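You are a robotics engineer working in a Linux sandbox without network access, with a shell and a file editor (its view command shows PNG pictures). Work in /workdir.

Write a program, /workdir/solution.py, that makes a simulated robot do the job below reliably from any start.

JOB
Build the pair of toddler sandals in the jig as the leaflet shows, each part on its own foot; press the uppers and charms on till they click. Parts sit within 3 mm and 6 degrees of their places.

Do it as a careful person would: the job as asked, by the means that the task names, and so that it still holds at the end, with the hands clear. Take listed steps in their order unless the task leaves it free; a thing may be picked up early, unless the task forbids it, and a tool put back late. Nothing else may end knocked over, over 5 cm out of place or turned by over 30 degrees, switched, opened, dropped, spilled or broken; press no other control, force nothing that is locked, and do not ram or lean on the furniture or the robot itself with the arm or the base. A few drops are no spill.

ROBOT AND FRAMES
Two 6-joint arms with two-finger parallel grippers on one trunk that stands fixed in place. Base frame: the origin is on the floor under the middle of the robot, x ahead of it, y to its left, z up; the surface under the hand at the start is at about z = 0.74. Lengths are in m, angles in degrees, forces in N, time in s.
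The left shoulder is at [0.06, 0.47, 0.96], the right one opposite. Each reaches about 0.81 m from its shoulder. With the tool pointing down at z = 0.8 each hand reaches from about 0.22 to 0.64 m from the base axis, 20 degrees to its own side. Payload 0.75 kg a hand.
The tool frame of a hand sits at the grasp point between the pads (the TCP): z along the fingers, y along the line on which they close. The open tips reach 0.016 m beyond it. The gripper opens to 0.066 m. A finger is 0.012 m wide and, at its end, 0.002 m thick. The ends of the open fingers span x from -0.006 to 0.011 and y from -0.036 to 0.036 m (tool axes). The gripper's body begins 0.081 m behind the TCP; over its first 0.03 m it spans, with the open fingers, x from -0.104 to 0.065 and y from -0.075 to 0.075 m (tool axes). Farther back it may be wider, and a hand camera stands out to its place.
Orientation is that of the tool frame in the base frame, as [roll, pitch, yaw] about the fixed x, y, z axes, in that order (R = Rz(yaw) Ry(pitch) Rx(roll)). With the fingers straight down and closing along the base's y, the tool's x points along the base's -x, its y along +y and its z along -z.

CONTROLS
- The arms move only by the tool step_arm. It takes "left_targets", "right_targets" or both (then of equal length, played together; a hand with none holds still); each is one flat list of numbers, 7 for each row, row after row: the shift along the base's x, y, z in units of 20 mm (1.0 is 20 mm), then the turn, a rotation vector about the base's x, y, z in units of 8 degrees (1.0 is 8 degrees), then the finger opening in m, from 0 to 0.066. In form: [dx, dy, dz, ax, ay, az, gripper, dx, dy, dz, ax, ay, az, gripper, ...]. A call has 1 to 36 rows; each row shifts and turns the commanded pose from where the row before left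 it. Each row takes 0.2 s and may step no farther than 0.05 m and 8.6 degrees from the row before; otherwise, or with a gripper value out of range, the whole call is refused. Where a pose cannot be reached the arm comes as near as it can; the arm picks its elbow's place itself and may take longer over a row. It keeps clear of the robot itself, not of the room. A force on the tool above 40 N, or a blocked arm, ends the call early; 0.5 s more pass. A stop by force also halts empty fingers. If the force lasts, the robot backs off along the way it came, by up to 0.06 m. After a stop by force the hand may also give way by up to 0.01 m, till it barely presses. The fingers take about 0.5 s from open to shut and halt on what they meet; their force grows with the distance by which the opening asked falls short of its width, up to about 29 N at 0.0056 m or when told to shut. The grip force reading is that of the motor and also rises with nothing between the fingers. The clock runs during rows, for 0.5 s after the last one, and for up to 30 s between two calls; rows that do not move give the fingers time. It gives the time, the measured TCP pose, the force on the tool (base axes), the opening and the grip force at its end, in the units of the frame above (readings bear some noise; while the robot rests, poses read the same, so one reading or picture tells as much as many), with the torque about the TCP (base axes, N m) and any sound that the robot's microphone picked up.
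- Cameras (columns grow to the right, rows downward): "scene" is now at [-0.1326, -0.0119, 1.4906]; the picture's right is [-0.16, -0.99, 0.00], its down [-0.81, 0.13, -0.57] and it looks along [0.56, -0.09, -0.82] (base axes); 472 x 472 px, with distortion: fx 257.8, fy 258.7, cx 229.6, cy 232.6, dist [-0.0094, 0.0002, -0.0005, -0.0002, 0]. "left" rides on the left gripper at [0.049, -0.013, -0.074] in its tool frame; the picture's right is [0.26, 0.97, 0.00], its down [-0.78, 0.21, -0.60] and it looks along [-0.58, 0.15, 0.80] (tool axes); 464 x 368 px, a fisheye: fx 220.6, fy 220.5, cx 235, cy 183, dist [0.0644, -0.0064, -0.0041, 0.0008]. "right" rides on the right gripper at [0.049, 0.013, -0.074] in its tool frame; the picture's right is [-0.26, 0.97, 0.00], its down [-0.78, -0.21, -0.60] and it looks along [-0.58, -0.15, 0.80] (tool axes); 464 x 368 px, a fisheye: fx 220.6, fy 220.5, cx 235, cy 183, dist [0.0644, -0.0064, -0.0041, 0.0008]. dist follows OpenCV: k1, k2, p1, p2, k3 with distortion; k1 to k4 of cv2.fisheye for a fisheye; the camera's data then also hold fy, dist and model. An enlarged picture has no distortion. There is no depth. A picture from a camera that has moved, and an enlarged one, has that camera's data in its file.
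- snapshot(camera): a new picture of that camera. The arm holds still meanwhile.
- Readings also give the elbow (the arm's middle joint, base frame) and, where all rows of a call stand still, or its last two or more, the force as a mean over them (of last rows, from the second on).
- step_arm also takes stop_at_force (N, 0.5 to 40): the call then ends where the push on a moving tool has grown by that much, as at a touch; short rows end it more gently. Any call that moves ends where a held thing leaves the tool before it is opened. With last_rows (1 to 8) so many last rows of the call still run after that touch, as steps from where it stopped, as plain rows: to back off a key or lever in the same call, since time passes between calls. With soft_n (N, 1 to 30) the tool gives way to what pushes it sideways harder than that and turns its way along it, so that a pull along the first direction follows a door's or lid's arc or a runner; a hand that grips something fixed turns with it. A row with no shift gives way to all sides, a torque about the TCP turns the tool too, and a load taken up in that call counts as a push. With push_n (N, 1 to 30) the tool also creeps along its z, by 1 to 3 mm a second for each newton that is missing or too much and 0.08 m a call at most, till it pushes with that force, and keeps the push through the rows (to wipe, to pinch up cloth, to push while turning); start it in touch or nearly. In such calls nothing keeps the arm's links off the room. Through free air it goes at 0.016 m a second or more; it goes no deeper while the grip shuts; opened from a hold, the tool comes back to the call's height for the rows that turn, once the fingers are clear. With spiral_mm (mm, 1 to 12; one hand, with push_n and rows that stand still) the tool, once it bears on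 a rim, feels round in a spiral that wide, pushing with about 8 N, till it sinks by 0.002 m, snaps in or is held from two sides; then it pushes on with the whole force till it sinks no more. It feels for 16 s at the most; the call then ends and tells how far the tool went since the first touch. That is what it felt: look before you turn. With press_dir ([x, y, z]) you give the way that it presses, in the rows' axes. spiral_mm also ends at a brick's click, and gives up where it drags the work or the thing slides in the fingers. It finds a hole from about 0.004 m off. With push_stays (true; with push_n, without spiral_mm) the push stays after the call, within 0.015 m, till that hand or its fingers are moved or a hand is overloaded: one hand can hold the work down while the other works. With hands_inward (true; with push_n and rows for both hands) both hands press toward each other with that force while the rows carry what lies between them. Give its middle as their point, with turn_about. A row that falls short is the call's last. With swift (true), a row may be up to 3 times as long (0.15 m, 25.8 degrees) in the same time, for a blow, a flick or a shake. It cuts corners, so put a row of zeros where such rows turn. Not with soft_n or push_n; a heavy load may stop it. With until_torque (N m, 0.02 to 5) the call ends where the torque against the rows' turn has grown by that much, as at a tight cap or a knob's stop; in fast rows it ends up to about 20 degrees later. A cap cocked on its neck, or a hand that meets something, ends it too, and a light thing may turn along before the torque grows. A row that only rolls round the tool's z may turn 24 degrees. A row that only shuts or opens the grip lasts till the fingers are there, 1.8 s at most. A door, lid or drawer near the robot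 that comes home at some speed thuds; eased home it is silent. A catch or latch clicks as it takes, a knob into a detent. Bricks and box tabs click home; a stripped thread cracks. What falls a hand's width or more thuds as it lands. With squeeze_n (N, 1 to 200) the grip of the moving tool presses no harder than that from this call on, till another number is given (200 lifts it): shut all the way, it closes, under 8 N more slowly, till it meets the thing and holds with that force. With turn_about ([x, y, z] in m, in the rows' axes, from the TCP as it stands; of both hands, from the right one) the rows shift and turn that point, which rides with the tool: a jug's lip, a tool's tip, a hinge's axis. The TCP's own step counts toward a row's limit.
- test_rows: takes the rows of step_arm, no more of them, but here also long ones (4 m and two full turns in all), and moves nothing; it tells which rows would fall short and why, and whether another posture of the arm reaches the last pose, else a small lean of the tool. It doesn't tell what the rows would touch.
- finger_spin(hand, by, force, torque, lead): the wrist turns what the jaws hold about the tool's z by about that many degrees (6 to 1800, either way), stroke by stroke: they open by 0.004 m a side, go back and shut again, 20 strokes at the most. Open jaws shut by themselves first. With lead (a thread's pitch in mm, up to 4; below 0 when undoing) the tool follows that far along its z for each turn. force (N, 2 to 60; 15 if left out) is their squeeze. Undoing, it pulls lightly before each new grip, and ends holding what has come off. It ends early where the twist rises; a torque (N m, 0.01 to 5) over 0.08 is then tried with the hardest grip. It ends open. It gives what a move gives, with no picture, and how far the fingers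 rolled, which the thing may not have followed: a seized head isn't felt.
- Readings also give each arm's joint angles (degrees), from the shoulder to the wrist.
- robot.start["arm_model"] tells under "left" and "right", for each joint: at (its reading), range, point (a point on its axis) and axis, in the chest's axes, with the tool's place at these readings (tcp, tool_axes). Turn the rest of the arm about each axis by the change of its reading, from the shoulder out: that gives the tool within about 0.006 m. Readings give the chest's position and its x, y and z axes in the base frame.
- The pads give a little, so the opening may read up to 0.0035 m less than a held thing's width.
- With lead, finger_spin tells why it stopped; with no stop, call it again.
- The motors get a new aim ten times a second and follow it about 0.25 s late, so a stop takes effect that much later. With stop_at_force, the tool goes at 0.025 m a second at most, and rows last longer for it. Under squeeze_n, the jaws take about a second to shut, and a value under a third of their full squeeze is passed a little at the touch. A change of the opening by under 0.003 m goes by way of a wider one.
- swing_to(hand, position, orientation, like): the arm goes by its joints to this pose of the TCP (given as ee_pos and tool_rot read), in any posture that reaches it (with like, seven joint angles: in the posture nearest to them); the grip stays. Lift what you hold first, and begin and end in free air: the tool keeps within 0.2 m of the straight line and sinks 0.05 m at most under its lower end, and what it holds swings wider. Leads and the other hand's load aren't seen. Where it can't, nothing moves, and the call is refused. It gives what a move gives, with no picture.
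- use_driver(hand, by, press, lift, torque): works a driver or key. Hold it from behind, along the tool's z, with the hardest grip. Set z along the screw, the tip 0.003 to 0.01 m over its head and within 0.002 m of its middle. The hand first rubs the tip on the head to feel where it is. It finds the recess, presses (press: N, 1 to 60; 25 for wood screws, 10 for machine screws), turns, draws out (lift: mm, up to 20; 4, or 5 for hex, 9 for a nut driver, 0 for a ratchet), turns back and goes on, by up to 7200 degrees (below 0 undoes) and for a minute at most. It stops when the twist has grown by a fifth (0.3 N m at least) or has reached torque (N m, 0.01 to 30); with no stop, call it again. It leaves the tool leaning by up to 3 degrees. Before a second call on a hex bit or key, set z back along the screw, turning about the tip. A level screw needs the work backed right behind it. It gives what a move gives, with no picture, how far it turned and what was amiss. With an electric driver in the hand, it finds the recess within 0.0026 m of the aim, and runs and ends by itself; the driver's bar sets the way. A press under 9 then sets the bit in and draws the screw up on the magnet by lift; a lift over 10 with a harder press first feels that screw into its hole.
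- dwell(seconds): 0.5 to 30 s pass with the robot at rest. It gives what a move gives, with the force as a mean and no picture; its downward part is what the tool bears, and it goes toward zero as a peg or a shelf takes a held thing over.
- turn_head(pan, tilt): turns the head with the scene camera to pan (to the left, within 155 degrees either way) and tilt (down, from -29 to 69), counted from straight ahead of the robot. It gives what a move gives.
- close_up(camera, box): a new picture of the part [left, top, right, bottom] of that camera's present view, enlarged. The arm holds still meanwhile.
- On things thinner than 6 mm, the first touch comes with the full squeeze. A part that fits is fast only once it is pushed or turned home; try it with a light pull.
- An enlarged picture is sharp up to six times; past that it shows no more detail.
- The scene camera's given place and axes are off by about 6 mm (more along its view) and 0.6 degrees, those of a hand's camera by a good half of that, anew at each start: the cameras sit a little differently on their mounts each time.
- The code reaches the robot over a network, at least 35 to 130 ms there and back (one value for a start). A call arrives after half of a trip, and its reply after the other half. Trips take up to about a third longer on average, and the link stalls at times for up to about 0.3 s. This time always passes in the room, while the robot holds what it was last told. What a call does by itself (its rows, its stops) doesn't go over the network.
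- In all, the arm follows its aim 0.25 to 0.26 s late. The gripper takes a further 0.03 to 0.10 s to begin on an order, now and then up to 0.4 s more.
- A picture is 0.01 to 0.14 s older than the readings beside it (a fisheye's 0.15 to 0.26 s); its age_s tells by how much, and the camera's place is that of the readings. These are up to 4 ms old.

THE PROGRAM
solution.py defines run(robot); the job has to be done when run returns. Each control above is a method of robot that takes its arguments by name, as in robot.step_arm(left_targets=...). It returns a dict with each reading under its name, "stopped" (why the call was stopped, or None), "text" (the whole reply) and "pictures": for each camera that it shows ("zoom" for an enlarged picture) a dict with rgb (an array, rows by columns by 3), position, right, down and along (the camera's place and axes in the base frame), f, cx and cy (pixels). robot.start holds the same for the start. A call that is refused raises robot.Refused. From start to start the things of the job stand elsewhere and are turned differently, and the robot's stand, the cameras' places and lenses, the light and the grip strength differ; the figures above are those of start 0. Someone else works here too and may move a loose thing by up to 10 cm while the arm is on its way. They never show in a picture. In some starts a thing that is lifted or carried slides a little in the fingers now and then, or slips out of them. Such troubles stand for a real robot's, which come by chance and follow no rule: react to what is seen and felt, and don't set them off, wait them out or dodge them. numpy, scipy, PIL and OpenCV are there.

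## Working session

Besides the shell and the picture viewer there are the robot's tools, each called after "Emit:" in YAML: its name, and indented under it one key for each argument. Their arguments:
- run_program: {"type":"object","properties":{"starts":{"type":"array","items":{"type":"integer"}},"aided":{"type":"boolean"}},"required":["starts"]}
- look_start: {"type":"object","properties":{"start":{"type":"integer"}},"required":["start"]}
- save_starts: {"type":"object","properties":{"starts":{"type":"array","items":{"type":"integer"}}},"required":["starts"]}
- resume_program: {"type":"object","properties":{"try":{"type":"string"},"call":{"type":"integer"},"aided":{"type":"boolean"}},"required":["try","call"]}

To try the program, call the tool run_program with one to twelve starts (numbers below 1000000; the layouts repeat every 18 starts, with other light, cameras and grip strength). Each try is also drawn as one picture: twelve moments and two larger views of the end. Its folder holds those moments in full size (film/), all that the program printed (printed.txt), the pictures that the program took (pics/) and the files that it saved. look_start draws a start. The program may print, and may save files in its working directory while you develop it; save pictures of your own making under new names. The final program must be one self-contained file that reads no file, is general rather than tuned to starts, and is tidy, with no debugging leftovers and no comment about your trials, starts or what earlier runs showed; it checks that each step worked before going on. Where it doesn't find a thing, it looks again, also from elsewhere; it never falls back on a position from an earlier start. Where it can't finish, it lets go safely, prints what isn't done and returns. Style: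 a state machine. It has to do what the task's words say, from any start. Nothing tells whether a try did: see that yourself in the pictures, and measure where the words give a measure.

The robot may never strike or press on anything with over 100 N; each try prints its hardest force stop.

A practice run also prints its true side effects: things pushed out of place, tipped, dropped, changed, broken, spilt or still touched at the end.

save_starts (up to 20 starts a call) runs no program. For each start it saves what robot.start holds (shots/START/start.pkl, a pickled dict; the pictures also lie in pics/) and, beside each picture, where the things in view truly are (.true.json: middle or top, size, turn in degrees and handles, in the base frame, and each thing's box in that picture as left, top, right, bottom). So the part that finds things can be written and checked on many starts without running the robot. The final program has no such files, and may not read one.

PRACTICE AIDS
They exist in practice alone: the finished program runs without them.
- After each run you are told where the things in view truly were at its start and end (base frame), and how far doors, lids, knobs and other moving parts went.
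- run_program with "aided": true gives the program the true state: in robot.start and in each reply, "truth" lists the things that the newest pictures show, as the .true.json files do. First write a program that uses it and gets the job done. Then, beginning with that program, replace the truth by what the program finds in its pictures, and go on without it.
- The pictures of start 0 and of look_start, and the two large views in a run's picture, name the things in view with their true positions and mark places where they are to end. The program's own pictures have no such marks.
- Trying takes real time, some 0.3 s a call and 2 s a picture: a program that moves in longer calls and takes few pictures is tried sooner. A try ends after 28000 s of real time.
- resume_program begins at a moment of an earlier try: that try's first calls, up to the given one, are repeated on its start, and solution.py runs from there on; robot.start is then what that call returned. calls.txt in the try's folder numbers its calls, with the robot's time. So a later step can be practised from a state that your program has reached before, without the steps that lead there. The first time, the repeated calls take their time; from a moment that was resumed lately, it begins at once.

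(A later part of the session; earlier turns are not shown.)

```bash
cd /workdir; cat src/90_job.py; cat dev/harness.py dev/mk.py dev/order.py; cat src/params.json
```

```text
# ---------------------------------------------------------------- the job

HOVER = 0.06
# how far (mm) over its seat a part still clears the pins, pegs, stud or rim that it has to pass
ENTRY = {'outsole': 12, 'midsole': 26, 'footbed': 18, **dict.fromkeys(UPPERS, 10), **dict.fromkeys(CHARMS, 8),
         **dict.fromkeys(CUSHIONS, 5)}
CLICKING = UPPERS + tuple(CHARMS)
MOST_TRIES = 10


def above(T, height):
    return shifted(T, UP * height)


def parking(arm):
    return pose((0.26, 0.62 * arm.side, 1.05), turn('y', 180))


class Job:
    """The state machine. Each state is a method that returns the next one."""

    def __init__(self, robot):
        self.bench = Bench(robot)
        self.arms = [Arm(robot, hand) for hand in SIDES]
        self.part = self.leg = self.arm = None
        self.mishaps = 0

    def run(self):
        state = self.prepare
        while state:
            try:
                state = state()
            except Mishap as mishap:
                print('stopped:', mishap)
                self.mishaps += 1
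                state = self.recover if self.mishaps < 30 else None

    # -- seeing

    def look(self, arm, focus=None, close=False):
        """Places the hand among the things round it by a picture, and finds how it holds its load."""
        view = arm.snapshot()
        expected = eye, _, doubt = arm.expect()
        parts = [p for p in self.bench.known() if np.linalg.norm(p.middle() - eye[:3, 3]) < 0.2 + p.mesh.radius]
        bodies = {p: Body(p.mesh, p.T, p.doubt(p is focus)) for p in parts}
        if arm.held:
            bodies[arm.held] = Body(arm.held.mesh, arm.hold, arm.hold_doubt, carried=True)
        subject = arm.held or focus
        scene = [*bodies.values(), arm.fingers()]
        sigma = np.sqrt(np.diag(doubt))
        blur = 220 * (sigma[:3].max() / 0.15 + sigma[3:].max())
        if blur > 3.5:
            eye = aim(view, eye, [Body(b.mesh, b.T, carried=b.carried, mute=b.carried) for b in scene], int(min(3 * blur, 70)))
        eye, covariance = fit([view], eye, doubt, scene, (14, 9, 6, 4, 2.5) if blur > 3.5 else (7, 4, 2.5))
        pictures = [view]
        if subject in bodies:
            body = bodies[subject]
            if close or subject.mesh.radius < 0.02:
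                middle = apply(eye, body.middle()) if body.carried else body.middle()
                pictures.append(arm.zoom(view, eye, middle, min(subject.mesh.radius + 0.016, 0.07)))
            others = [Body(b.mesh, b.T, carried=b.carried, mute=True) for b in scene if b is not body]
            searched = True
            if body.carried and body.support < 0.55:
                refind_held(pictures, eye, body, others)
            elif subject.state == 'loose' and subject.kind not in SOLES and (not subject.examined or body.support < 0.55):
                subject = self.examine(pictures[-1], eye, subject, bodies, others)
            else:
                searched = False
            if searched or len(pictures) > 1:
                eye, covariance = fit(pictures, eye, doubt, scene, (7, 4, 2.5))
        self.log_look(arm, pictures, expected, eye, bodies, subject, blur)  #LOG
        if subject not in bodies or bodies[subject].carried or bodies[subject].support > 0.4:
            arm.learn(expected, eye, covariance)
        for part, body in bodies.items():
            part.seen, part.support = body.seen, body.support
            if body.support > 0.4 and body.carried:
                arm.hold = body.T
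            elif body.support > 0.4:
                part.T = body.T

    def examine(self, picture, eye, part, bodies, others):
        """Tells afresh from close by how a part lies and which foot it is for; gives the part that it turns out to be."""
        body = bodies[part]
        twins = [p for p in self.bench.parts if p.kind == part.kind and (p is part or p.shape != part.shape and not p.examined)]
        found = {p: identify(picture, eye, *p.shape, body.middle()[:2], 0.012, others) for p in twins}
        best = max(twins, key=lambda p: found[p].score + 0.03 * (p is part) if found[p] else 0)
        self.log('examine', part.name, {p.name: b and round(b.score, 2) for p, b in found.items()}, found[best] and self.off(inverse(part.T) @ found[best].T))  #LOG
        if found[best] is None or found[best].support < 0.4:
            return part
        if best is not part:
            part.T = best.T
            bodies.pop(best, None)
            bodies[best] = bodies.pop(part)
        best.T, best.examined = found[best].T, True
        body.__init__(best.mesh, best.T, flat_doubt(best.T, 3, 10))
        return best

    # -- moving

    def travel(self, arm, T):
        """Takes a hand through free air, in an arc that clears what stands on the table."""
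        terrain = Terrain(self.bench)
        hand = np.r_[HAND_BODY, fingers_at(arm.opening)[::5]]
        if arm.held:
            hand = np.r_[hand, apply(arm.hold, arm.held.mesh.cloud(4 * MM)[0])]
        start, end = arm.q, arm.joints_for(T)
        if not np.isfinite(end).all():
            raise Mishap('a pose is out of reach')
        n = int(max(np.abs(end - start) / (9, 9, 9, 16, 16, 18))) + 3
        shares = np.linspace(0, 1, n + 1)
        shares = (shares + (1 - np.cos(np.pi * shares)) / 2) / 2
        direct = start + shares[:, None] * (end - start)
        tools = np.array([tool_at(arm.side, q) for q in direct])
        offset = (1 - shares)[:, None] * (arm.tool() - tools[0])[:3, 3] + shares[:, None] * (T - tools[-1])[:3, 3]
        best, room = direct, -np.inf
        for back, rise in [(0, 0), (0, 0.02), (0, 0.05), (0.04, 0.02), (0.04, 0.06), (0, 0.1), (0.09, 0.04), (0.09, 0.1), (0.15, 0.1)]:
            arc = tools.copy()
            arc[:, :3, 3] += np.sqrt(np.abs(np.sin(np.pi * shares)))[:, None] * (-back, 0, rise)
            path = joints_at(arm.side, arc)
            if ((path > LOWEST - 4) & (path < HIGHEST + 2.5)).all():
                clear = terrain.headroom(hand @ arc[:, :3, :3].transpose(0, 2, 1) + (arc[:, :3, 3] + offset)[:, None], 12)
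                if clear[1:-1].min() > room:
                    best, room = path, clear[1:-1].min()
                if room > min(clear[0], clear[-1], 0.03) - 0.002:
                    break
        if room < 0.02:  #LOG
            self.log('travel', arm.hand, n, 'room', round(room, 3), back, rise)  #LOG
        arm.lag = np.zeros(6)
        arm.follow([*best[1:], end], swift=True)

    def park(self, arm):
        if not arm.parked:
            self.arm = arm
            if not arm.held:
                arm.opening = WIDEST
            self.travel(arm, parking(arm))
            arm.parked = True

    def use(self, arm):
        for other in self.arms:
            if other is not arm:
                self.park(other)
        self.arm, arm.parked = arm, False

    def target(self):
        """The tool's pose at which the part in the hand is where this leg ends."""
        goal = self.leg.goal
        if self.leg.final:
            goal = min(self.bench.seats(self.part), key=lambda T: gap(T, self.leg.goal)[1])
        return goal @ inverse(self.arm.hold)

    # -- states: getting ready

    def prepare(self):
        for arm in self.arms:
            self.arm = arm
            arm.swing(pose((0.33, 0.40 * arm.side, 0.93), turn('y', 180)))
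            arm.calibrate()
            arm.opening = WIDEST
            arm.swing(parking(arm))
            arm.parked = True
        return self.survey

    def survey(self):
        self.bench.survey()
        return self.orient

    def orient(self):
        """Each hand looks at the jig, to learn how far its readings are off."""
        for arm in self.arms:
            self.use(arm)
            x, y = self.bench.jig.T[:2, 3]
            for height, heading in ((0.16, -25), (0.11, -60)):
                R = turn('z', 180 + heading * arm.side) @ turn('y', 200)
                self.travel(arm, pose((x - 0.05, y * 0.5 + 0.1 * arm.side, TABLE + height), R))
                self.look(arm)
        return self.choose

    def choose(self):
        """Takes up the leaflet's next step and plans the first leg of its part's way."""
        self.part = part = next((p for p in self.bench.parts if p.state != 'placed'), None)
        if part is None or part.tries >= MOST_TRIES:
            return self.finish
        part.tries += 1
        if part.T is None:
            return self.search
        self.leg = Route(self.bench, self.arms, part).first_leg()
        self.log('CHOOSE', part.name, self.leg and self.leg.route)  #LOG
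        if self.leg is None:
            return self.drag if part.kind in SOLES else self.search
        return self.approach

    def search(self):
        for arm in self.arms:
            self.park(arm)
        self.bench.search([p for p in self.bench.parts if p.state == 'loose'], self.bench.tiles())
        self.log('SEARCH missing', [p.name for p in self.bench.parts if p.T is None])  #LOG
        return self.choose

    # -- states: picking up

    def drag(self):
        """Draws a sole within reach under the shut fingertips."""
        part, plan = self.part, plan_drag(self.bench, self.arms, self.part)
        if plan is None:
            return self.search
        arm, tool, pull = plan
        on_sole = inverse(part.T) @ tool
        self.use(arm)
        arm.opening = 0.008
        self.travel(arm, above(tool, HOVER))
        self.look(arm, part)
        if part.support < 0.4:
            return self.search
        arm.line(above(part.T @ on_sole, 0.008))
        arm.line(part.T @ on_sole, step=0.004)
        q = arm.q
        arm.press(q, 5)
        self.log('drag', arm.force, (arm.tool() - part.T @ on_sole)[:3, 3] / MM, pull)  #LOG
        arm.wipe(pull, 5)
        self.log('dragged', arm.force, (arm.tool() - part.T @ on_sole)[:3, 3] / MM)  #LOG
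        arm.line(above(arm.tool(), HOVER))
        return self.search

    def approach(self):
        part, leg = self.part, self.leg
        self.use(leg.arm)
        arm, planned = self.arm, part.T
        arm.opening = leg.wide
        self.travel(arm, above(part.T @ leg.grasp.T, HOVER))
        self.look(arm, part)
        distance, angle = gap(planned, part.T)
        if distance > 0.008 or angle > 8:
            return self.choose
        return self.grasp if part.support > 0.4 else self.search

    def grasp(self):
        part, leg, arm = self.part, self.leg, self.arm
        height = 0.022 if part.kind in UPPERS and leg.grasp.width > 0.01 else 0.012
        arm.line(above(part.T @ leg.grasp.T, height))
        self.look(arm, part)
        if part.support < 0.4:
            arm.line(above(arm.tool(), HOVER - height))
            return self.search
        tool = part.T @ leg.grasp.T
        if arm.miss(above(tool, height)) > 1.2 * MM:
            arm.settle(above(tool, height), 1.2 * MM)
        arm.settle(tool, 1.2 * MM)
        self.log('at grasp', self.off(inverse(tool) @ arm.tool()), arm.force)  #LOG
        arm.hold = inverse(arm.tool()) @ part.T
        arm.grip(0)
        self.log('gripped', arm.width, round(leg.grasp.width, 4), arm.reply[arm.hand + '_grasp_force'])  #LOG
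        if abs(arm.width - leg.grasp.width) > min(0.004, 0.75 * leg.grasp.width):
            arm.grip(leg.wide)
            arm.line(above(arm.tool(), HOVER))
            return self.choose
        arm.held, part.state = part, 'held'
        axes = block_diag(arm.hold[:3, :3].T, arm.hold[:3, :3].T)
        arm.hold_doubt = axes @ np.diag(np.r_[3 * MM, 0.7 * MM, 2 * MM, np.radians([1.5, 3, 2 if part.kind in SOLES else 6])] ** 2) @ axes.T
        arm.line(above(arm.tool(), HOVER), step=0.02)
        return self.carry

    # -- states: putting down

    def carry(self):
        arm = self.arm
        self.travel(arm, above(self.target(), HOVER))
        self.look(arm)
        return self.align if self.held_as_planned() else self.replan

    def held_as_planned(self):
        if self.arm.width < 0.5 * self.leg.grasp.width:
            raise Mishap('the hand is empty')
        distance, angle = gap(self.leg.grasp.T, inverse(self.arm.hold))
        return distance < 0.004 and angle < 7

    def replan(self):
        """The part has shifted in the fingers: plans its way anew, or puts it back."""
        part, arm = self.part, self.arm
        part.tries += 1
        grasp = Grasp(inverse(arm.hold), arm.width)
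        leg = Route(self.bench, self.arms, part, (arm, grasp)).first_leg() if part.tries < MOST_TRIES else None
        self.leg = leg or Leg(arm, grasp, WIDEST, arm.width + 0.008, part.T, False)
        self.log('REPLAN', leg and leg.route)  #LOG
        return self.carry

    def align(self):
        part, leg, arm = self.part, self.leg, self.arm
        height = ENTRY[part.kind] * MM if leg.final else 0.01
        arm.line(above(self.target(), height))
        if leg.final:
            self.look(arm, close=True)
            if not self.held_as_planned():
                arm.line(above(arm.tool(), HOVER - height))
                return self.replan
            arm.settle(above(self.target(), height - 0.0015), 0.6 * MM)
        return self.lower

    def lower(self):
        part, leg, arm = self.part, self.leg, self.arm
        target = self.target()
        if leg.final and part.kind in ('midsole', 'footbed'):
            on_pegs = above(target, (ENTRY[part.kind] - 11) * MM)
            arm.line(on_pegs, step=0.004)
            self.log('on pegs', (arm.tool() - on_pegs)[:3, 3] / MM, arm.force)  #LOG
            if (arm.tool() - on_pegs)[2, 3] > 0.0045:
                part.tries += 2
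                return self.align if part.tries < MOST_TRIES - 3 else self.release
        arm.line(target, step=0.004)
        self.log('lowered', (arm.tool() - target)[:3, 3] / MM, arm.force, arm.clicks)  #LOG
        return self.press if leg.final and part.kind in CLICKING else self.release

    def press(self):
        arm = self.arm
        q, T, clicks = arm.q, arm.tool(), arm.clicks
        for force in (4, 8, 13, 18, 24):
            arm.press(q, force)
            self.log('press', force, (arm.tool() - T)[:3, 3] / MM, arm.force, arm.width, arm.clicks)  #LOG
            if arm.clicks > clicks:
                break
        arm.press(q, 0)
        return self.release

    def release(self):
        part, leg, arm = self.part, self.leg, self.arm
        T = self.target() @ arm.hold
        arm.held, part.T, part.state = None, self.bench.seat_near(part, T) if leg.final else T, 'placed' if leg.final else 'loose'
        arm.grip(leg.ajar)
        arm.line(above(arm.tool(), HOVER), step=0.015)
        return self.inspect

    def inspect(self):
        part, arm = self.part, self.arm
        seat = part.T
        self.look(arm, part)
        self.log('INSPECT', part.name, self.off(inverse(seat) @ part.T), round(part.support, 2))  #LOG
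        if part.state == 'placed':
            off = inverse(seat) @ part.T
            part.T = seat @ flat(*off[:2, 3], 0, yaw_of(off))
        return self.choose

    # -- states: endings

    def recover(self):
        """After a stop: rises, parks and finds out what became of the part."""
        arm = self.arm
        arm.line(above(arm.tool(), HOVER))
        if arm.held and arm.width < 0.5 * self.leg.grasp.width:
            arm.held.state, arm.held = 'loose', None
        arm.parked = False
        self.park(arm)
        arm.swing(parking(arm))
        if arm.held:
            self.use(arm)
            return self.carry
        return self.search

    def finish(self):
        for arm in self.arms:
            self.park(arm)
        undone = [p.name for p in self.bench.parts if p.state != 'placed']
        print('not done: ' + ', '.join(undone) if undone else 'both sandals are built')


def run(robot):
    Job(robot).run()
import pickle, glob, os, sys, traceback
np.set_printoptions(precision=2,suppress=True,linewidth=220)
MOVES=[]
cv2.setNumThreads(1)
TNAME={'instep strap':'strap'}
def _kind(name):
    if name.endswith('cushion'): return name,None
    if name.endswith('charm'): return name.split()[0],None
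    if name.split()[0] not in ('left','right'): return name,None
    k=name.split(' ',1)[1]; return TNAME.get(k,k),name[0].upper()
class Spy:
    def __init__(s,robot): s._r=robot; s.calls=0; s.start=robot.start; s.Refused=robot.Refused; s.time=robot.start['time']; s.truth=None; s.keys=set(robot.start); s.trail=[]
    def __getattr__(s,name):
        f=getattr(s._r,name)
        def g(**k):
            s.calls+=1; r=f(**k); s.time=r.get('time',s.time)
            if r.get('truth') is not None and r.get('pictures'): s.truth=r['truth']
            new={k for k in set(r)-s.keys if 'times' not in k and 'joints allow' not in k and 'mean' not in k and k!='taken'}
            if new: print('NEW KEYS',{n:str(r[n])[:100] for n in new}); s.keys|=new
            for l in r.get('text','').split('\n'):
                if any(w in l for w in ('click','sound','heard','thud','slip','left the')): print(f'   [{s.calls}] TEXT',l[:200])
            if r.get('stopped'): print(f'   [{s.calls}] STOP',r['stopped'])
            return r
        return g
class DevJob(Job):
    nlook=0
    def log(s,*a): print(f'[{s.spy.calls} {s.spy.time:.0f}s {time.time()-s.t0:.0f}r]',*a,flush=True)
    def off(s,D):
        d=untwist(D); return np.r_[d[:3]/MM,np.degrees(d[3:])]
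    def true_of(s,p,T):
        tr=s.spy.truth
        if not tr: return None
        if isinstance(tr,dict): tr=tr.get('things',tr)
        c=[t for t in tr if _kind(t['name'])[0]==p.kind and _kind(t['name'])[1] in (None,p.foot)]
        if not c: return None
        m=apply(T,p.mesh.middle); return min(c,key=lambda t:np.linalg.norm(np.array(t['centre'])-m))
    def vs_truth(s,p,T):
        t=s.true_of(p,T)
        if t is None: return ''
        m=apply(T,p.mesh.middle)
        return f"true-est {(np.array(t['centre'])-m)/MM} yaw {wrap(t['yaw']-yaw_of(T),KINDS[p.kind][1]):.1f} tilt {t['tilt']}"
    def log_look(s,arm,pictures,expected,eye,bodies,subject,blur):
        msg=f"look#{s.nlook} {arm.hand} blur {blur:.1f} d {s.off(inverse(expected[0])@eye)} "+' '.join(f"{p.foot}{p.kind[:4]}:{b.support:.2f}/{b.seen}" for p,b in bodies.items() if b.seen>10 and p is not subject)
        if subject in bodies:
            b=bodies[subject]
            if b.carried: msg+=f"\n      held {b.support:.2f}/{b.seen} moved {s.off(inverse(arm.hold)@b.T)} {s.vs_truth(subject,eye@b.T)}"
            else: msg+=f"\n      focus {b.support:.2f}/{b.seen} moved {s.off(inverse(subject.T)@b.T)} {s.vs_truth(subject,b.T)}"
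        s.log(msg)
        D=dict(pics=[{k:v for k,v in p.__dict__.items() if k not in('rgb','_maps')} for p in pictures],expected=expected,eye=eye,q=arm.q,hand=arm.hand,width=arm.width,truth=s.spy.truth,
               parts=[(p.kind,p.foot,p.shape,p.state,p.T,b.T,b.doubt) for p,b in bodies.items() if not b.carried],focus=subject and not arm.held and (subject.kind,subject.foot),
               held=arm.held and (arm.held.shape,arm.hold,bodies[arm.held].T,bodies[arm.held].doubt),calls=s.spy.calls)
        os.makedirs('looks',exist_ok=True); pickle.dump(D,open(f'looks/{s.nlook:03d}.pkl','wb')); s.nlook+=1
    PLAIN=(np.ndarray,int,float,str,bool,type(None),np.floating,np.integer,np.bool_)
    def dump(s):
        pl=lambda o:{k:v for k,v in o.__dict__.items() if isinstance(v,s.PLAIN)}
        b=s.bench
        D=dict(time=s.spy.time,calls=s.spy.calls,job={k:v for k,v in pl(s).items() if k!='t0'},bench=pl(b),view={k:v for k,v in b.view.__dict__.items() if k!='_maps'},parts=[pl(p) for p in [b.jig]+b.parts],arms=[pl(a) for a in s.arms],
               pos=[a.reply[a.hand+'_ee_pos'] for a in s.arms],arm=s.arm and s.arm.hand)
        os.makedirs('states',exist_ok=True); pickle.dump(D,open(f'states/{s.spy.calls:04d}.pkl','wb')); pickle.dump(MOVES,open('moves.pkl','wb'))
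    def restore(s,start):
        best=None
        for f in sorted(glob.glob('/workdir/runs/*/states/*.pkl'),key=os.path.getmtime)[::-1][:400]:
            D=pickle.load(open(f,'rb'))
            e=abs(D['time']-start['time'])/1000+min(np.linalg.norm(np.subtract(p,start[h+'_ee_pos'])) for p,h in zip(D['pos'],SIDES) if h==(D['arm'] or 'left'))
            if best is None or e<best[0]-1e-9: best=(e,f,D)
        e,f,D=best; print('RESTORE',f,e); b=s.bench
        s.__dict__.update(D['job']); b.__dict__.update(D['bench']); b.view=Picture.__new__(Picture); b.view.__dict__.update(D['view'],_maps={})
        b.jig.__dict__.update(D['parts'][0])
        for d in D['parts'][1:]: b.part(d['kind'],d['foot']).__dict__.update(d)
        for a,d in zip(s.arms,D['arms']): a.__dict__.update(d); a.take(start)
        s.spy.calls=D['calls']; s.arm=next((a for a in s.arms if a.hand==D['arm']),None)
    def choose(s):
        s.dump()
        if STOP_AFTER and s.bench.part(*STOP_AFTER).state=='placed': return s.finish
        if ORDER: s.bench.parts=sorted(s.bench.parts,key=lambda p:ORDER(p,s))
        return Job.choose(s)
STOP_AFTER=None; ORDER=None
def run(robot):
    spy=Spy(robot); job=DevJob(spy); job.spy=spy; job.t0=time.time()
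    out=sys.stdout; sys.stdout=open('log.txt','w',buffering=1)
    try:
        if robot.start['time']>0.5:
            job.restore(robot.start); job.prepare=job.choose
        job.run()
    except Exception: traceback.print_exc(file=sys.stdout); traceback.print_exc(file=out,limit=-3)
    sys.stdout=out; print(open('log.txt').read().strip().split('\n')[-1][:300])
    pickle.dump(MOVES,open('moves.pkl','wb'))
import sys,glob,json,numpy as np
# usage: mk.py upto extra files or =code lines...
upto=int(sys.argv[1])
txt=''.join(open(f).read() for f in sorted(glob.glob('/workdir/src/[0-9]*.py')) if int(f.split('/')[-1][:2])<=upto)
P=json.load(open('/workdir/src/params.json'))
txt=txt.replace('#PARAMS','S = {k: np.array(v, float) for k, v in '+repr(P)+'.items()}')
for f in sys.argv[2:]: txt+='\n\n'+(f[1:]+'\n' if f[0]=='=' else open(f).read())
open('/workdir/solution.py','w').write(txt)
compile(txt,'solution.py','exec')
def ORDER(p,s):
    if not hasattr(s,'first'):
        b=s.bench; far=b.part('footbed','L').T[0,3]>0.68
        s.first='L' if far else 'R'
    return (p.foot!=s.first,(STEPS+tuple(CHARMS)).index(p.kind))
_choose=DevJob.choose
def _c(s):
    if hasattr(s,'first') and all(p.state=='placed' for p in s.bench.parts if p.foot==s.first): s.dump(); return s.finish
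    return _choose(s)
DevJob.choose=_c
{"outline": [-2.879, -79.934, 7.807, -78.964, 15.178, -75.285, 21.128, -69.018, 24.603, -60.855, 24.225, -52.542, 22.764, -44.672, 22.065, -36.732, 21.587, -28.781, 21.501, -20.847, 21.85, -13.139, 23.583, -5.484, 26.002, 2.019, 28.571, 9.639, 30.721, 17.57, 31.461, 25.795, 31.391, 33.886, 31.257, 41.81, 30.969, 49.821, 30.709, 57.933, 29.021, 66.141, 24.846, 73.37, 18.036, 77.99, 10.18, 79.669, 2.177, 79.638, -5.495, 78.232, -12.707, 75.105, -18.994, 70.617, -23.942, 64.933, -27.217, 58.14, -28.707, 50.55, -29.596, 42.673, -30.72, 34.801, -31.205, 26.94, -31.086, 19.058, -30.418, 11.117, -29.366, 3.255, -28.261, -4.644, -27.168, -12.587, -26.51, -20.628, -25.946, -28.646, -25.501, -36.668, -25.072, -44.673, -24.817, -52.657, -24.217, -60.417, -21.584, -67.785, -16.377, -73.875, -11.764, -76.901], "pegs": [-23.457, 46.651, 25.143, 46.766, -24.031, 5.759, 21.644, 5.761, -19.095, -50.136, 18.182, -50.381], "peg": [2.222, 28.048, 30.818, 2.628], "ball hole": [0.048, 28.743, 14.555, 15.567], "heel hole": [0.14, -52.123, 11.591, 13.58], "ball cushion": [13.7, 14.7], "heel cushion": [10.8, 12.8], "star": [11.32, 10.966, 10.062, 8.806, 7.556, 6.568, 6.207], "flower": [10.36, 10.171, 9.942, 9.52, 9.012, 8.33, 7.501], "clover": [10.99, 10.893, 10.65, 10.242, 9.628, 8.827, 7.117], "heart": [0.629, 0.618, 0.0], "socket": [5.376, 8.303], "stud": [7.5, 2.0, 3.5, 5.0], "toe cap": [38.493, -30.586, 30.967, 28.498, 50.024, -28.952, 30.379, 28.17, 60.357, -26.655, 29.834, 25.72, 68.638, -19.931, 27.033, 21.161, 74.603, -13.339, 22.867, 13.649, 79.725, 0.51, 11.119, 1.207], "toe cap shell": [2.88, 2.71, 1.292, 0.49], "toe cap stud": [1.103, 53.154, 29.0], "strap": [-8.409, -27.665, 22.856, 39.913, 7.002, -29.599, 27.453, 38.665, 18.348, -30.897, 30.785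, 36.742], "strap shell": [2.909, 2.337, 1.366, 1.426], "strap stud": [-0.025, 5.384, 40.0], "heel cup": [-27.184, -40.923, 26.212, -26.058, -44.939, 28.837, -26.007, -52.986, 32.89, -25.349, -61.181, 36.602, -22.372, -68.839, 38.194, -16.688, -74.953, 39.456, -9.218, -79.193, 40.393, -0.799, -80.146, 40.623, 7.588, -78.947, 40.346, 14.819, -74.822, 39.642, 20.399, -68.586, 38.27, 23.501, -60.673, 36.619, 23.15, -52.646, 32.921, 21.522, -44.821, 29.002, 20.202, -34.932, 22.566, 20.554, -28.286, 16.814], "heel cup shell": [3.034, 1.059, -2.184], "jig": [109.798, 109.496, 9.782, 56.506, 5.205, 0.379], "jig line": [0.815], "jig pins": [-44.1, 88.7, -91.1, 49.2, -20.7, 49.2, -86.9, -34.8, -29.1, -34.8, -50.9, -78.8, 56.5, 88.7, 20.7, 49.2, 91.1, 49.2, 29.1, -34.8, 86.9, -34.8, 61.5, -78.8], "jig pin": [3.5, 0.0, 3.5, 5.0, 1.2, 9.0], "jig letters": [-28.262, -93.785, 23.992, 24.925, -0.177, -29.516, -93.992, 24.173, 24.32, -0.131], "sole letter L": [-1.399, -21.736, 18.059, 18.764, -0.123], "sole letter R": [-2.49, -21.971, 17.198, 17.625, 0.007], "toe cap letters L": [-16.069, 50.823, 12.349, 9.925, 0.98, 17.967, 50.958, 12.352, 10.07, 0.426], "toe cap letters R": [-16.607, 50.781, 10.697, 8.486, 0.926, 17.644, 50.693, 10.643, 8.329, -0.011], "strap letters L": [-17.521, 5.004, 12.356, 9.122, -0.802, 15.957, 5.003, 12.351, 11.346, 2.521], "strap letters R": [-17.727, 4.88, 10.873, 8.091, -0.157, 15.302, 5.051, 10.624, 9.231, 1.42], "heel cup letter L": [-2.871, 19.133, 19.633, 17.587, 0.079], "heel cup letter R": [-1.773, 18.802, 17.56, 20.32, 0.116], "finger": [16.516, -1.875, 7.832, -0.004, 2.166, -22.446, -16.341, 15.438, 4.078, 19.705, -36.338, -21.478, 18.319, 5.515, 25.053, -41.444, -23.346, 23.207, 6.034, 25.375, -45.703, -24.885, 26.517, 6.479, 25.836, -50.321, -26.697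, 26.894, 6.984, 26.31, -54.283, -26.414, 25.095, 7.404, 26.753, -57.017, -24.014, 22.183, 7.97, 27.057, -58.503, -19.394, 18.408, 7.85, 26.938, -80.4, -19.279, 18.523, 7.85, 26.938], "glyph L": [-7.289, -10.16, 7.187, -10.175, 7.178, -6.668, -3.169, -6.639, -3.005, 10.037, -7.147, 10.016], "glyph R": [-9.259, -10.038, -4.875, -10.02, -4.94, -2.414, -0.236, -2.496, 4.363, -10.063, 9.253, -10.029, 3.906, -1.719, 6.88, 0.151, 8.128, 3.986, 7.021, 7.62, 4.412, 9.535, 0.814, 10.068, -9.292, 10.029], "glyph R eye": [-4.959, 0.922, 0.609, 0.97, 2.937, 1.633, 3.832, 3.806, 2.992, 5.956, 0.392, 6.624, -4.966, 6.671]}
```

```bash
cd /workdir; ls pics start0/pics shots/0 shots/0/pics runs/015_start3 runs/015_start3/states; cat dev/vl.py dev/vc.py dev/t_look.py dev/t_plan.py dev/ed.py dev/base.py; tail -60 runs/015_start3/log.txt | cut -c1-260
```

```text
pics:

runs/015_start3:
calls.txt
film
film.png
log.txt
looks
moves.pkl
pics
printed.txt
solution.py
states

runs/015_start3/states:
0054.pkl
0073.pkl
0089.pkl
0113.pkl
0116.pkl
0145.pkl
0169.pkl
0188.pkl
0219.pkl
0234.pkl
0261.pkl
0277.pkl
0307.pkl
0339.pkl
0359.pkl
0382.pkl
0403.pkl
0426.pkl
0451.pkl
0475.pkl

shots/0:
pics
start.pkl

shots/0/pics:
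000_left.json
000_left.png
000_left.true.json
000_right.json
000_right.png
000_right.true.json
000_scene.json
000_scene.png
000_scene.true.json

start0/pics:
000_left.json
000_left.png
000_right.json
000_right.png
000_scene.json
000_scene.png
# view looks: vl.py run idx...
exec(open('/workdir/dev/lib.py').read())
def load_look(run,k):
    D=pickle.load(open(f'/workdir/runs/{run}/looks/{k:03d}.pkl','rb')); pics=[]
    for d in D['pics']:
        p=Picture.__new__(Picture); p.__dict__.update(d,_maps={}); p.rgb=(p.raw*(p.gain/255)).astype(np.float32); pics.append(p)
    D['pictures']=pics
    D['bodies']=[Body(mesh_for(*shape),T1,doubt) for kind,foot,shape,state,T0,T1,doubt in D['parts']]
    D['carried']=[Body(fingers_mesh(D['width']),np.eye(4),carried=True,mute=True)]
    if D['held']: D['carried'].append(Body(mesh_for(*D['held'][0]),D['held'][2],D['held'][3],carried=True))
    return D
if __name__=='__main__':
    ims=[];lab=[]
    for k in map(int,sys.argv[2:]):
        D=load_look(sys.argv[1],k)
        for p in D['pictures']: ims.append(overlay(p,D['eye'],D['bodies']+D['carried'],2)); lab.append(k)
    n=len(ims); sheet(ims,'/tmp/a.png',1 if n==1 else 2 if n<=4 else 3,928 if n<=2 else 760 if n<=4 else 560,lab)
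# crops of raw look pictures round a part: vc.py run kind idx... (o suffix: overlay)
exec(open('/workdir/dev/vl.py').read().split("if __name__")[0])
ims=[];lab=[]; kind=sys.argv[2]
for a in sys.argv[3:]:
    run=sys.argv[1]
    if ':' in a: run,a=a.split(':')
    k=int(a.rstrip('o')); D=load_look(run,k); p=D['pictures'][-1]
    c=[(b,D['eye']@b.T if b.carried else b.T) for b,kk in zip(D['bodies']+D['carried'][1:],[q[0] for q in D['parts']]+([D['held'][0][0]] if D['held'] else [])) if kk==kind]
    b,T=min(c,key=lambda x:np.linalg.norm(x[1][:3,3]-D['eye'][:3,3]))
    px=p.where(D['eye'],apply(T,b.mesh.vertices)); m=(px.min(0)+px.max(0))/2; h=np.ptp(px,axis=0).max()/2*1.25
    sc=max(1,int(round(260/h))); im=overlay(p,D['eye'],D['bodies']+D['carried'],sc) if a.endswith('o') else cv2.resize(p.raw,None,fx=sc,fy=sc,interpolation=cv2.INTER_CUBIC)
    lo=np.maximum((m-h)*sc,0).astype(int); hi=((m+h)*sc).astype(int); ims.append(im[lo[1]:hi[1],lo[0]:hi[0]]); lab.append(a)
n=len(ims); sheet(ims,'/tmp/a.png',2 if n<=4 else 3,520 if n<=4 else 440,lab)
exec(open('/workdir/dev/vl.py').read().split("if __name__")[0])
exec(open('/workdir/dev/harness.py').read().split('class Spy')[0])
def true_for(D,kind,foot,m):
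    tr=D['truth']; tr=tr.get('things',tr) if isinstance(tr,dict) else tr
    c=[t for t in tr if _kind(t['name'])[0]==kind and _kind(t['name'])[1] in (None,foot)]
    return min(c,key=lambda t:np.linalg.norm(np.array(t['centre'])-m)) if c else None
def refit(D,reaches=(7,4,2.5)):
    eye,cov=fit(D['pictures'],D['eye'],D['expected'][2],D['bodies']+D['carried'],reaches); return eye
if __name__=='__main__':
  for run in sys.argv[1:]:
    for f in sorted(glob.glob(f'/workdir/runs/{run}/looks/*.pkl')):
        k=int(f[-7:-4]); D=load_look(run,k); B=None
        if D['held']: B=D['carried'][1]; kind,foot=D['held'][0]; T0=D['eye']@B.T
        elif D['focus']:
            i=[p[:2] for p in D['parts']].index(D['focus']); B=D['bodies'][i]; kind,foot=D['focus']; T0=B.T
            if D['parts'][i][3]!='placed' and kind not in CUSHIONS: continue
        else: continue
        if kind in CUSHIONS and not D['held']: B.doubt=flat_doubt(B.T,3,30)
        t0=time.time(); eye=refit(D); T=eye@B.T if D['held'] else B.T
        t=true_for(D,kind,foot,apply(T,B.mesh.middle))
        if t is None: continue
        e=lambda T:(np.r_[(np.array(t['centre'])-apply(T,B.mesh.middle))/MM,wrap(t['yaw']-yaw_of(T),KINDS[kind][1])])
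        print(run,k,D['hand'][0],kind,'held' if D['held'] else '    ',e(T0),'->',e(T),round(B.support,2),'eye',(eye-D['eye'])[:3,3]/MM,round(time.time()-t0,1))
exec(open('/workdir/dev/lib.py').read())
class A:
    def __init__(s,h): s.hand,s.side=h,SIDES[h]
def bench_of(st):
    L=pickle.load(open(f'/workdir/dev/lay/{st}.pkl','rb')); b=Bench(None); b.table,b.leaflet=L['table'],L['leaflet']
    for p in [b.jig]+b.parts: p.T=L['parts'][p.kind,p.foot]
    return b
def why(b,arms,p):
    ter=Terrain(b,without=p); out=[]
    for name,Ts in (('src',[p.T]),('dst',b.seats(p))):
        n=[0,0,0]
        for a in arms:
            for g in grasps_for(*p.shape):
                for T in Ts:
                    if not np.isfinite(strain(a.side,T@g.T)): continue
                    n[0]+=1
                    if ter.body_room(a.side,T@g.T)>0.006:
                        n[1]+=1; n[2]+=bool(np.isfinite(clearance_cost(ter,a.side,T@g.T,g.width,2*(name=='dst'))[0]))
        out.append(f'{name}{n}')
    return f"{p.name} {np.round(p.T[:2,3],2)} {yaw_of(p.T):.0f} "+' '.join(out)
if __name__=='__main__':
  arms=[A('left'),A('right')]
  for st in map(int,sys.argv[2:]):
    b=bench_of(st); out=[]; t0=time.time(); print('start',st,'jig',b.jig.T[:2,3],round(yaw_of(b.jig.T)))
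    for p in b.parts:
        if p.T is None: p.T=b.seat(p); continue
        leg=Route(b,arms,p).first_leg()
        if leg is None: print('  NONE',st,why(b,arms,p))
        if sys.argv[1]=='v': print('  ',p.name,None if leg is None else (round(leg.total,1),leg.route))
        out.append(f"{p.foot}{''.join(w[0] for w in p.kind.split()) if ' ' in p.kind else p.kind[:4]}:"+('NONE' if leg is None else ''.join(r[0][0] for r in leg.route[::2])+f'{max(r[2] for r in leg.route):.0f}'+'*'*any(r[4]<6 for r in leg.route)))
        p.T=b.seat(p); p.state='placed'
    print('  ',' '.join(out),round(time.time()-t0))
def sub(f,a,b,n=1):
    f='/workdir/src/'+f if not f.startswith('/') else f
    s=open(f).read(); assert s.count(a)==n,(f,a,s.count(a)); open(f,'w').write(s.replace(a,b))
import numpy as np, cv2, time, pickle
from scipy.spatial.transform import Rotation as Rot

def rpy(r): return Rot.from_euler('xyz', r, degrees=True).as_matrix()
DOWN = np.array([[-1.,0,0],[0,1,0],[0,0,-1]])
def Rz(d): return Rot.from_euler('z', d, degrees=True).as_matrix()
def Ry(d): return Rot.from_euler('y', d, degrees=True).as_matrix()
def Rx(d): return Rot.from_euler('x', d, degrees=True).as_matrix()

def project(cam, P):
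    P = np.asarray(P, float)
    R = np.array([cam['right'], cam['down'], cam['along']])
    q = (P - np.asarray(cam['position'])) @ R.T
    x, y = q[..., 0] / q[..., 2], q[..., 1] / q[..., 2]
    d = cam.get('dist')
    if d is not None and cam.get('model') == 'fisheye':
        r = np.hypot(q[..., 0], q[..., 1]); th = np.arctan2(r, q[..., 2])
        t2 = th * th
        td = th * (1 + t2 * (d[0] + t2 * (d[1] + t2 * (d[2] + t2 * d[3]))))
        s = td / np.maximum(r, 1e-12)
        x, y = q[..., 0] * s, q[..., 1] * s
    elif d is not None:
        r2 = x * x + y * y
        k = 1 + r2 * (d[0] + r2 * (d[1] + r2 * d[4]))
        x, y = (x * k + 2 * d[2] * x * y + d[3] * (r2 + 2 * x * x), y * k + d[2] * (r2 + 2 * y * y) + 2 * d[3] * x * y)
    return np.stack([cam['cx'] + cam['f'] * x, cam['cy'] + cam.get('fy', cam['f']) * y], -1)

def rows_between(p0, R0, p1, R1, grip, step=0.04, turn=8.0, n=None):
    d = np.asarray(p1) - p0
    rv = np.degrees(Rot.from_matrix(R1 @ R0.T).as_rotvec())
    if n is None:
        n = max(1, int(np.ceil(max(np.linalg.norm(d) / step, np.linalg.norm(rv) / turn))))
    return (list(d / n / 0.02) + list(rv / n / 8) + [grip]) * n

SIDE = {'left': 1, 'right': -1}
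UP, FORE, HAND, OFF = 0.30594, 0.300, 0.1998, 11.31
def shoulder(h): return np.array([0.06, 0.47 * SIDE[h], 0.96])
def fk(h, q):
    s = SIDE[h]
    q1, q2, _, q4, q5, q6, q7 = q
    A = Rz(-s * q1)
    e = shoulder(h) + A @ Ry(q2 + OFF) @ [0, 0, UP]
    F = A @ Ry(q2 + q4)
    w = e + F @ [0, 0, FORE]
    R = F @ Rz(-s * q5) @ Ry(q6) @ Rz(-s * q7)
    return w + HAND * R[:, 2], R
def ik(h, p, R):
    s = SIDE[h]
    w = np.asarray(p) - HAND * R[:, 2] - shoulder(h)
    d = np.linalg.norm(w)
    az = np.degrees(np.arctan2(w[1], w[0]))
    c = (d * d - UP * UP - FORE * FORE) / (2 * UP * FORE)
    if c > 1: return None
    bend = np.arccos(c)
    a = np.degrees(np.arctan2(np.hypot(w[0], w[1]), w[2]) - np.arctan2(FORE * np.sin(bend), UP + FORE * np.cos(bend)))
    q2, q4 = a - OFF, np.degrees(bend) + OFF
    M = (Rz(az) @ Ry(q2 + q4)).T @ R
    q6 = np.degrees(np.arccos(np.clip(M[2, 2], -1, 1)))
    q5 = np.degrees(np.arctan2(M[1, 2], M[0, 2]))
    q7 = np.degrees(np.arctan2(M[2, 1], -M[2, 0]))
    return np.array([-s * az, q2, 0, q4, -s * q5, q6, -s * q7])

class Arm:
    def __init__(s, robot, h, log):
        s.robot, s.h, s.log = robot, h, log
        st = robot.start
        s.p = np.array(st[h + '_ee_pos']); s.R = rpy(st[h + '_tool_rot']); s.g = st[h + '_width']; s.r = st
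        s.g = min(s.g, 0.066)
    def read(s):
        return np.array(s.r[s.h + '_ee_pos']), rpy(s.r[s.h + '_tool_rot'])
    def send(s, rows, **kw):
        for i in range(0, len(rows), 252):
            s.r = s.robot.step_arm(**{s.h + '_targets': [float(v) for v in rows[i:i + 252]]}, **kw)
        s.log.append(dict(kind='move', h=s.h, p=s.p.copy(), R=s.R.copy(), g=s.g, kw=kw, r={k: v for k, v in s.r.items() if k != 'pictures'}))
        return s.r
    def go(s, p, R=None, g=None, hold=0, n=None, **kw):
        R = s.R if R is None else R
        if g is not None: s.g = g
        rows = rows_between(s.p, s.R, p, R, s.g, n=n) + [0, 0, 0, 0, 0, 0, s.g] * hold
        s.p, s.R = np.array(p, float), R
        return s.send(rows, **kw)
    def via(s, p, R, g=None, hold=0):
        """joint-space path"""
        if g is not None: s.g = g
        q0 = ik(s.h, s.p, s.R); q1 = ik(s.h, p, R)
        assert q1 is not None, 'unreachable'
        n = max(2, int(np.abs(q1 - q0).max() / 6))
        rows = []
        for t in np.linspace(0, 1, n + 1)[1:]:
            pp, RR = fk(s.h, q0 + t * (q1 - q0))
            pp = s_p0 + t * (np.asarray(p) - s_p0) if (s_p0 := getattr(s, '_p0', None)) is not None and False else pp
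            rows += rows_between(s.p, s.R, pp, RR, s.g, step=0.048, turn=8.4)
            s.p, s.R = pp, RR
        return s.send(rows + [0, 0, 0, 0, 0, 0, s.g] * hold)
def tool(heading, tilt, flip=False):
    """tool leaning by tilt towards heading (deg), closing axis horizontal"""
    return Rz(heading) @ Ry(-tilt) @ DOWN @ (Rz(180) if flip else np.eye(3))
def zoom_at(robot, name, cam, P, half):
    H, W = cam['rgb'].shape[:2]
    u, v = project(cam, P)
    h = half * cam['f'] / np.linalg.norm(np.array(P) - cam['position'])
    h = min(h, H / 2)
    u = np.clip(u, h, W - h); v = np.clip(v, h, H - h)
    return robot.close_up(camera=name, box=[float(u - h), float(v - h), float(u + h), float(v + h)])['pictures']['zoom']
def _swing(s, p, R):
    s.r = s.robot.swing_to(hand=s.h, position=[float(v) for v in p], orientation=[float(v) for v in Rot.from_matrix(R).as_euler('xyz', degrees=True)], like=[float(v) for v in ik(s.h, np.array(p), R)])
    s.p, s.R = np.array(p, float), R
    s.log.append(dict(kind='swing', h=s.h, p=s.p.copy(), R=s.R.copy(), g=s.g, r={k: v for k, v in s.r.items() if k != 'pictures'}))
    return s.r
Arm.swing = _swing
def ok(h, p, R, m=8):
    q = ik(h, np.array(p, float), R)
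    return q is not None and abs(q[6]) < 175 - m and abs(q[4]) < 170 and q[1] < 70 - 2 and 22 < q[3] < 170 and 10 < q[5] < 120
def handcam(robot, A):
    h=A.h; cam=dict(robot.start['pictures'][h]); st=robot.start
    R0=rpy(st[h+'_tool_rot']); p0=np.array(st[h+'_ee_pos']); pp,RR=A.read()
    cam['position']=pp+RR@R0.T@(cam['position']-p0)
    for k in ('right','down','along'): cam[k]=RR@R0.T@cam[k]
    return cam
def look(robot, A, P, views, dist, halves, name=''):
    h=A.h; P=np.array(P,float)
    for hd,tl,fl in views:
        R=tool(hd,tl,fl)
        v=R@np.array([-0.58,0.15*SIDE[h],0.80]); c=R@np.array([0.049,-0.013*SIDE[h],-0.074])
        d=dist
        while (P-d*v-c)[2]<0.815: d+=0.01
        p=P-d*v-c
        if not ok(h,p,R) or not ok(h,p+[0,0,0.05],R): continue
        if A.p[2]<0.87: A.go(A.p+[0,0,0.05])
        A.swing(p+[0,0,0.05],R); A.go(p,hold=1)
        cam=handcam(robot,A)
        for half in halves:
            if half is None: z=robot.snapshot(camera=h)['pictures'][h]
            else: z=zoom_at(robot,h,cam,P,half)
            A.log.append(dict(kind='pic',name=name,cam=z,h=h,r={k:v for k,v in A.r.items() if k!='pictures'}))
        return
    print('no view',name)
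      held 0.93/134 moved [-0.18 -0.14  0.38 -0.06  1.12 -0.  ] 
[399 574s 956r] lowered [1.75 2.46 6.99] [-3.8 -9.5 11.8] 0
[403 578s 962r] look#73 right blur 1.9 d [-0.22  0.05  0.17 -0.02  0.   -0.06] Ljig:0.56/57 Louts:1.00/24 Lball:0.82/34 Lheel:0.69/16 Lclov:0.76/21 Lstar:0.63/19
      focus 0.62/180 moved [ 0.77  1.97  0.   -0.    0.    0.19] 
[403 578s 962r] INSPECT right flower [ 0.77  1.97  0.   -0.    0.    0.19] 0.62
[403 578s 964r] CHOOSE right flower [('right', 30, 0.2, [0.28, 0.03], 19), ('right', 30, 0.2, [0.56, -0.12], 19)]
[406 582s 969r] look#74 right blur 1.7 d [-0.05  0.08  0.05  0.02 -0.02 -0.  ] Ljig:0.48/46 Louts:1.00/14 Lball:0.82/33 Lheel:0.54/13 Lclov:0.67/21 Lstar:0.73/26
      focus 0.62/182 moved [-0.1  -0.    0.   -0.    0.    0.04] 
[409 585s 973r] look#75 right blur 1.7 d [ 0.07 -0.37  0.11  0.03  0.04 -0.03] Ljig:0.86/14 Lball:0.74/50 Lheel:0.56/16 Lclov:0.19/16 Lstar:0.43/23
      focus 0.68/188 moved [-0.25 -0.05  0.    0.    0.    0.26] 
      settle [1.41 1.14]
      settle [0.64]
[412 589s 977r] at grasp [-0.75  0.14  0.48 -0.   -0.03 -0.24] [-3.1 -8.5  5.5]
[413 590s 978r] gripped 0.0186 0.0187 31.2
[417 594s 990r] look#76 right blur 2.6 d [ 0.05  0.17  0.42 -0.01 -0.02  0.07] Ljig:0.89/415 Rmids:0.00/11 Rfoot:0.98/48 Rtoe :0.90/304 Rheel:0.52/48 Rstra:0.68/184 Louts:1.00/14 Lmids:0.98/98
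      held 0.93/136 moved [ 0.59  0.63  5.22 -0.71  1.34 -0.17] 
[417 594s 991r] REPLAN None
[420 600s 1000r] look#77 right blur 2.5 d [-0.73  0.   -0.06  0.2   0.1  -0.07] Ljig:0.71/48 Louts:1.00/14 Lball:0.83/35 Lclov:0.68/22 Lstar:0.53/17
      held 0.90/142 moved [-0.22 -0.05  0.46 -0.17  1.67 -0.12] 
[422 604s 1004r] lowered [0.65 0.35 6.15] [-2.  -6.9 12.2] 0
[426 608s 1010r] look#78 right blur 1.9 d [-0.22 -0.2   0.24 -0.02 -0.04  0.02] Ljig:0.54/54 Louts:1.00/19 Lball:0.88/33 Lheel:0.69/16 Lclov:0.75/20 Lstar:0.62/24
      focus 0.62/183 moved [-0.09  0.22  0.   -0.    0.    0.02] 
[426 608s 1010r] INSPECT right flower [-0.09  0.22  0.   -0.    0.    0.02] 0.62
[426 608s 1010r] CHOOSE right flower [('right', 30, 0.2, [0.28, 0.03], 19), ('right', 30, 0.2, [0.56, -0.12], 19)]
[429 612s 1016r] look#79 right blur 1.7 d [ 0.24  0.07 -0.08 -0.01 -0.05 -0.04] Ljig:0.47/47 Louts:1.00/14 Lball:0.85/33 Lheel:0.67/12 Lclov:0.70/20 Lstar:0.67/24
      focus 0.66/182 moved [-0.16 -0.04  0.    0.    0.    0.06] 
[432 614s 1021r] look#80 right blur 1.8 d [ 0.04 -0.2   0.02 -0.01  0.02 -0.04] Ljig:0.92/12 Lball:0.74/50 Lheel:0.53/15 Lclov:0.14/14 Lstar:0.50/24
      focus 0.68/188 moved [-0.12  0.15  0.   -0.    0.    0.02] 
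      settle [1.33 1.44 1.14]
      settle [1.97 0.98]
[437 621s 1026r] at grasp [-0.74 -0.74  0.56  0.22 -0.04 -0.24] [-3.6 -4.5  1.6]
[438 622s 1027r] gripped 0.0186 0.0187 31.0
[442 626s 1038r] look#81 right blur 2.5 d [0.05 0.39 0.43 0.   0.02 0.12] Ljig:0.90/413 Rmids:0.00/15 Rfoot:1.00/47 Rtoe :0.89/314 Rheel:0.56/50 Rstra:0.67/183 Lmids:0.98/100
      held 0.94/141 moved [-0.3   0.33  6.02 -0.92  2.84 -0.09] 
[442 626s 1039r] REPLAN None
[445 632s 1047r] look#82 right blur 2.5 d [-0.67  0.    0.14  0.19  0.08 -0.06] Ljig:0.73/51 Louts:1.00/15 Lball:0.83/35 Lclov:0.67/21 Lstar:0.62/16
      held 0.96/139 moved [-0.09 -0.17  0.17 -0.62  0.76  0.1 ] 
[447 636s 1050r] lowered [-0.47  0.66  6.92] [-3.8 -8.6 14.2] 0
[451 640s 1056r] look#83 right blur 1.9 d [-0.16  0.06  0.14 -0.04 -0.06 -0.01] Ljig:0.49/59 Louts:1.00/24 Lball:0.85/33 Lheel:0.80/15 Lclov:0.71/21 Lstar:0.70/23
      focus 0.66/186 moved [-1.45  0.25  0.   -0.    0.    0.51] 
[451 640s 1056r] INSPECT right flower [-1.45  0.25  0.   -0.    0.    0.51] 0.66
[451 640s 1057r] CHOOSE right flower [('right', 30, 0.2, [0.28, 0.03], 19), ('right', 30, 0.2, [0.56, -0.12], 19)]
[454 644s 1063r] look#84 right blur 1.8 d [-0.15 -0.12  0.14  0.01 -0.01 -0.01] Ljig:0.51/49 Louts:1.00/16 Lball:0.88/32 Lheel:0.64/14 Lclov:0.70/20 Lstar:0.72/25
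      focus 0.68/187 moved [-0.16 -0.14  0.   -0.    0.    0.2 ] 
[457 646s 1067r] look#85 right blur 1.7 d [ 0.2  -0.03 -0.38 -0.01  0.04 -0.06] Ljig:0.83/12 Lball:0.77/48 Lheel:0.65/20 Lclov:0.12/16 Lstar:0.43/23
      focus 0.75/185 moved [-0.03  0.04  0.   -0.    0.    0.01] 
      settle [0.62]
      settle [1.62 1.63 0.6 ]
[461 652s 1071r] at grasp [-0.56  0.32  0.65 -0.22 -0.02  0.03] [ 3.8  4.6 -2.1]
[462 653s 1072r] gripped 0.0186 0.0187 30.7
[466 657s 1083r] look#86 right blur 2.5 d [ 0.4   0.3   0.61 -0.07 -0.07  0.06] Ljig:0.88/415 Rmids:0.00/11 Rfoot:0.96/51 Rtoe :0.89/322 Rheel:0.55/49 Rstra:0.67/202 Louts:1.00/12 Lmids:0.99/100
      held 0.94/142 moved [ 0.64  1.14  5.32 -0.97  2.26 -0.3 ] 
[466 657s 1083r] REPLAN None
[469 663s 1090r] look#87 right blur 2.5 d [-0.89 -0.04  0.13  0.21  0.05 -0.05] Ljig:0.68/50 Louts:1.00/14 Lball:0.78/36 Lclov:0.67/21 Lstar:0.62/16
      held 0.95/137 moved [-0.25 -0.05  0.47  0.01  1.07 -0.02] 
[471 668s 1093r] lowered [-0.01  0.98  6.23] [-2.4 -7.8 10.2] 0
[475 671s 1099r] look#88 right blur 1.9 d [-0.01 -0.19  0.06 -0.02 -0.04 -0.04] Ljig:0.57/61 Louts:1.00/20 Lball:0.82/33 Lheel:0.73/15 Lclov:0.71/21 Lstar:0.71/21
      focus 0.68/175 moved [-0.25  1.03  0.   -0.    0.    0.38] 
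[475 671s 1099r] INSPECT right flower [-0.25  1.03  0.   -0.    0.    0.38] 0.68
not done: right flower, right heart, left outsole, left midsole, left ball cushion, left heel cushion, left footbed, left toe cap, left heel cup, left strap, left clover, left star
```

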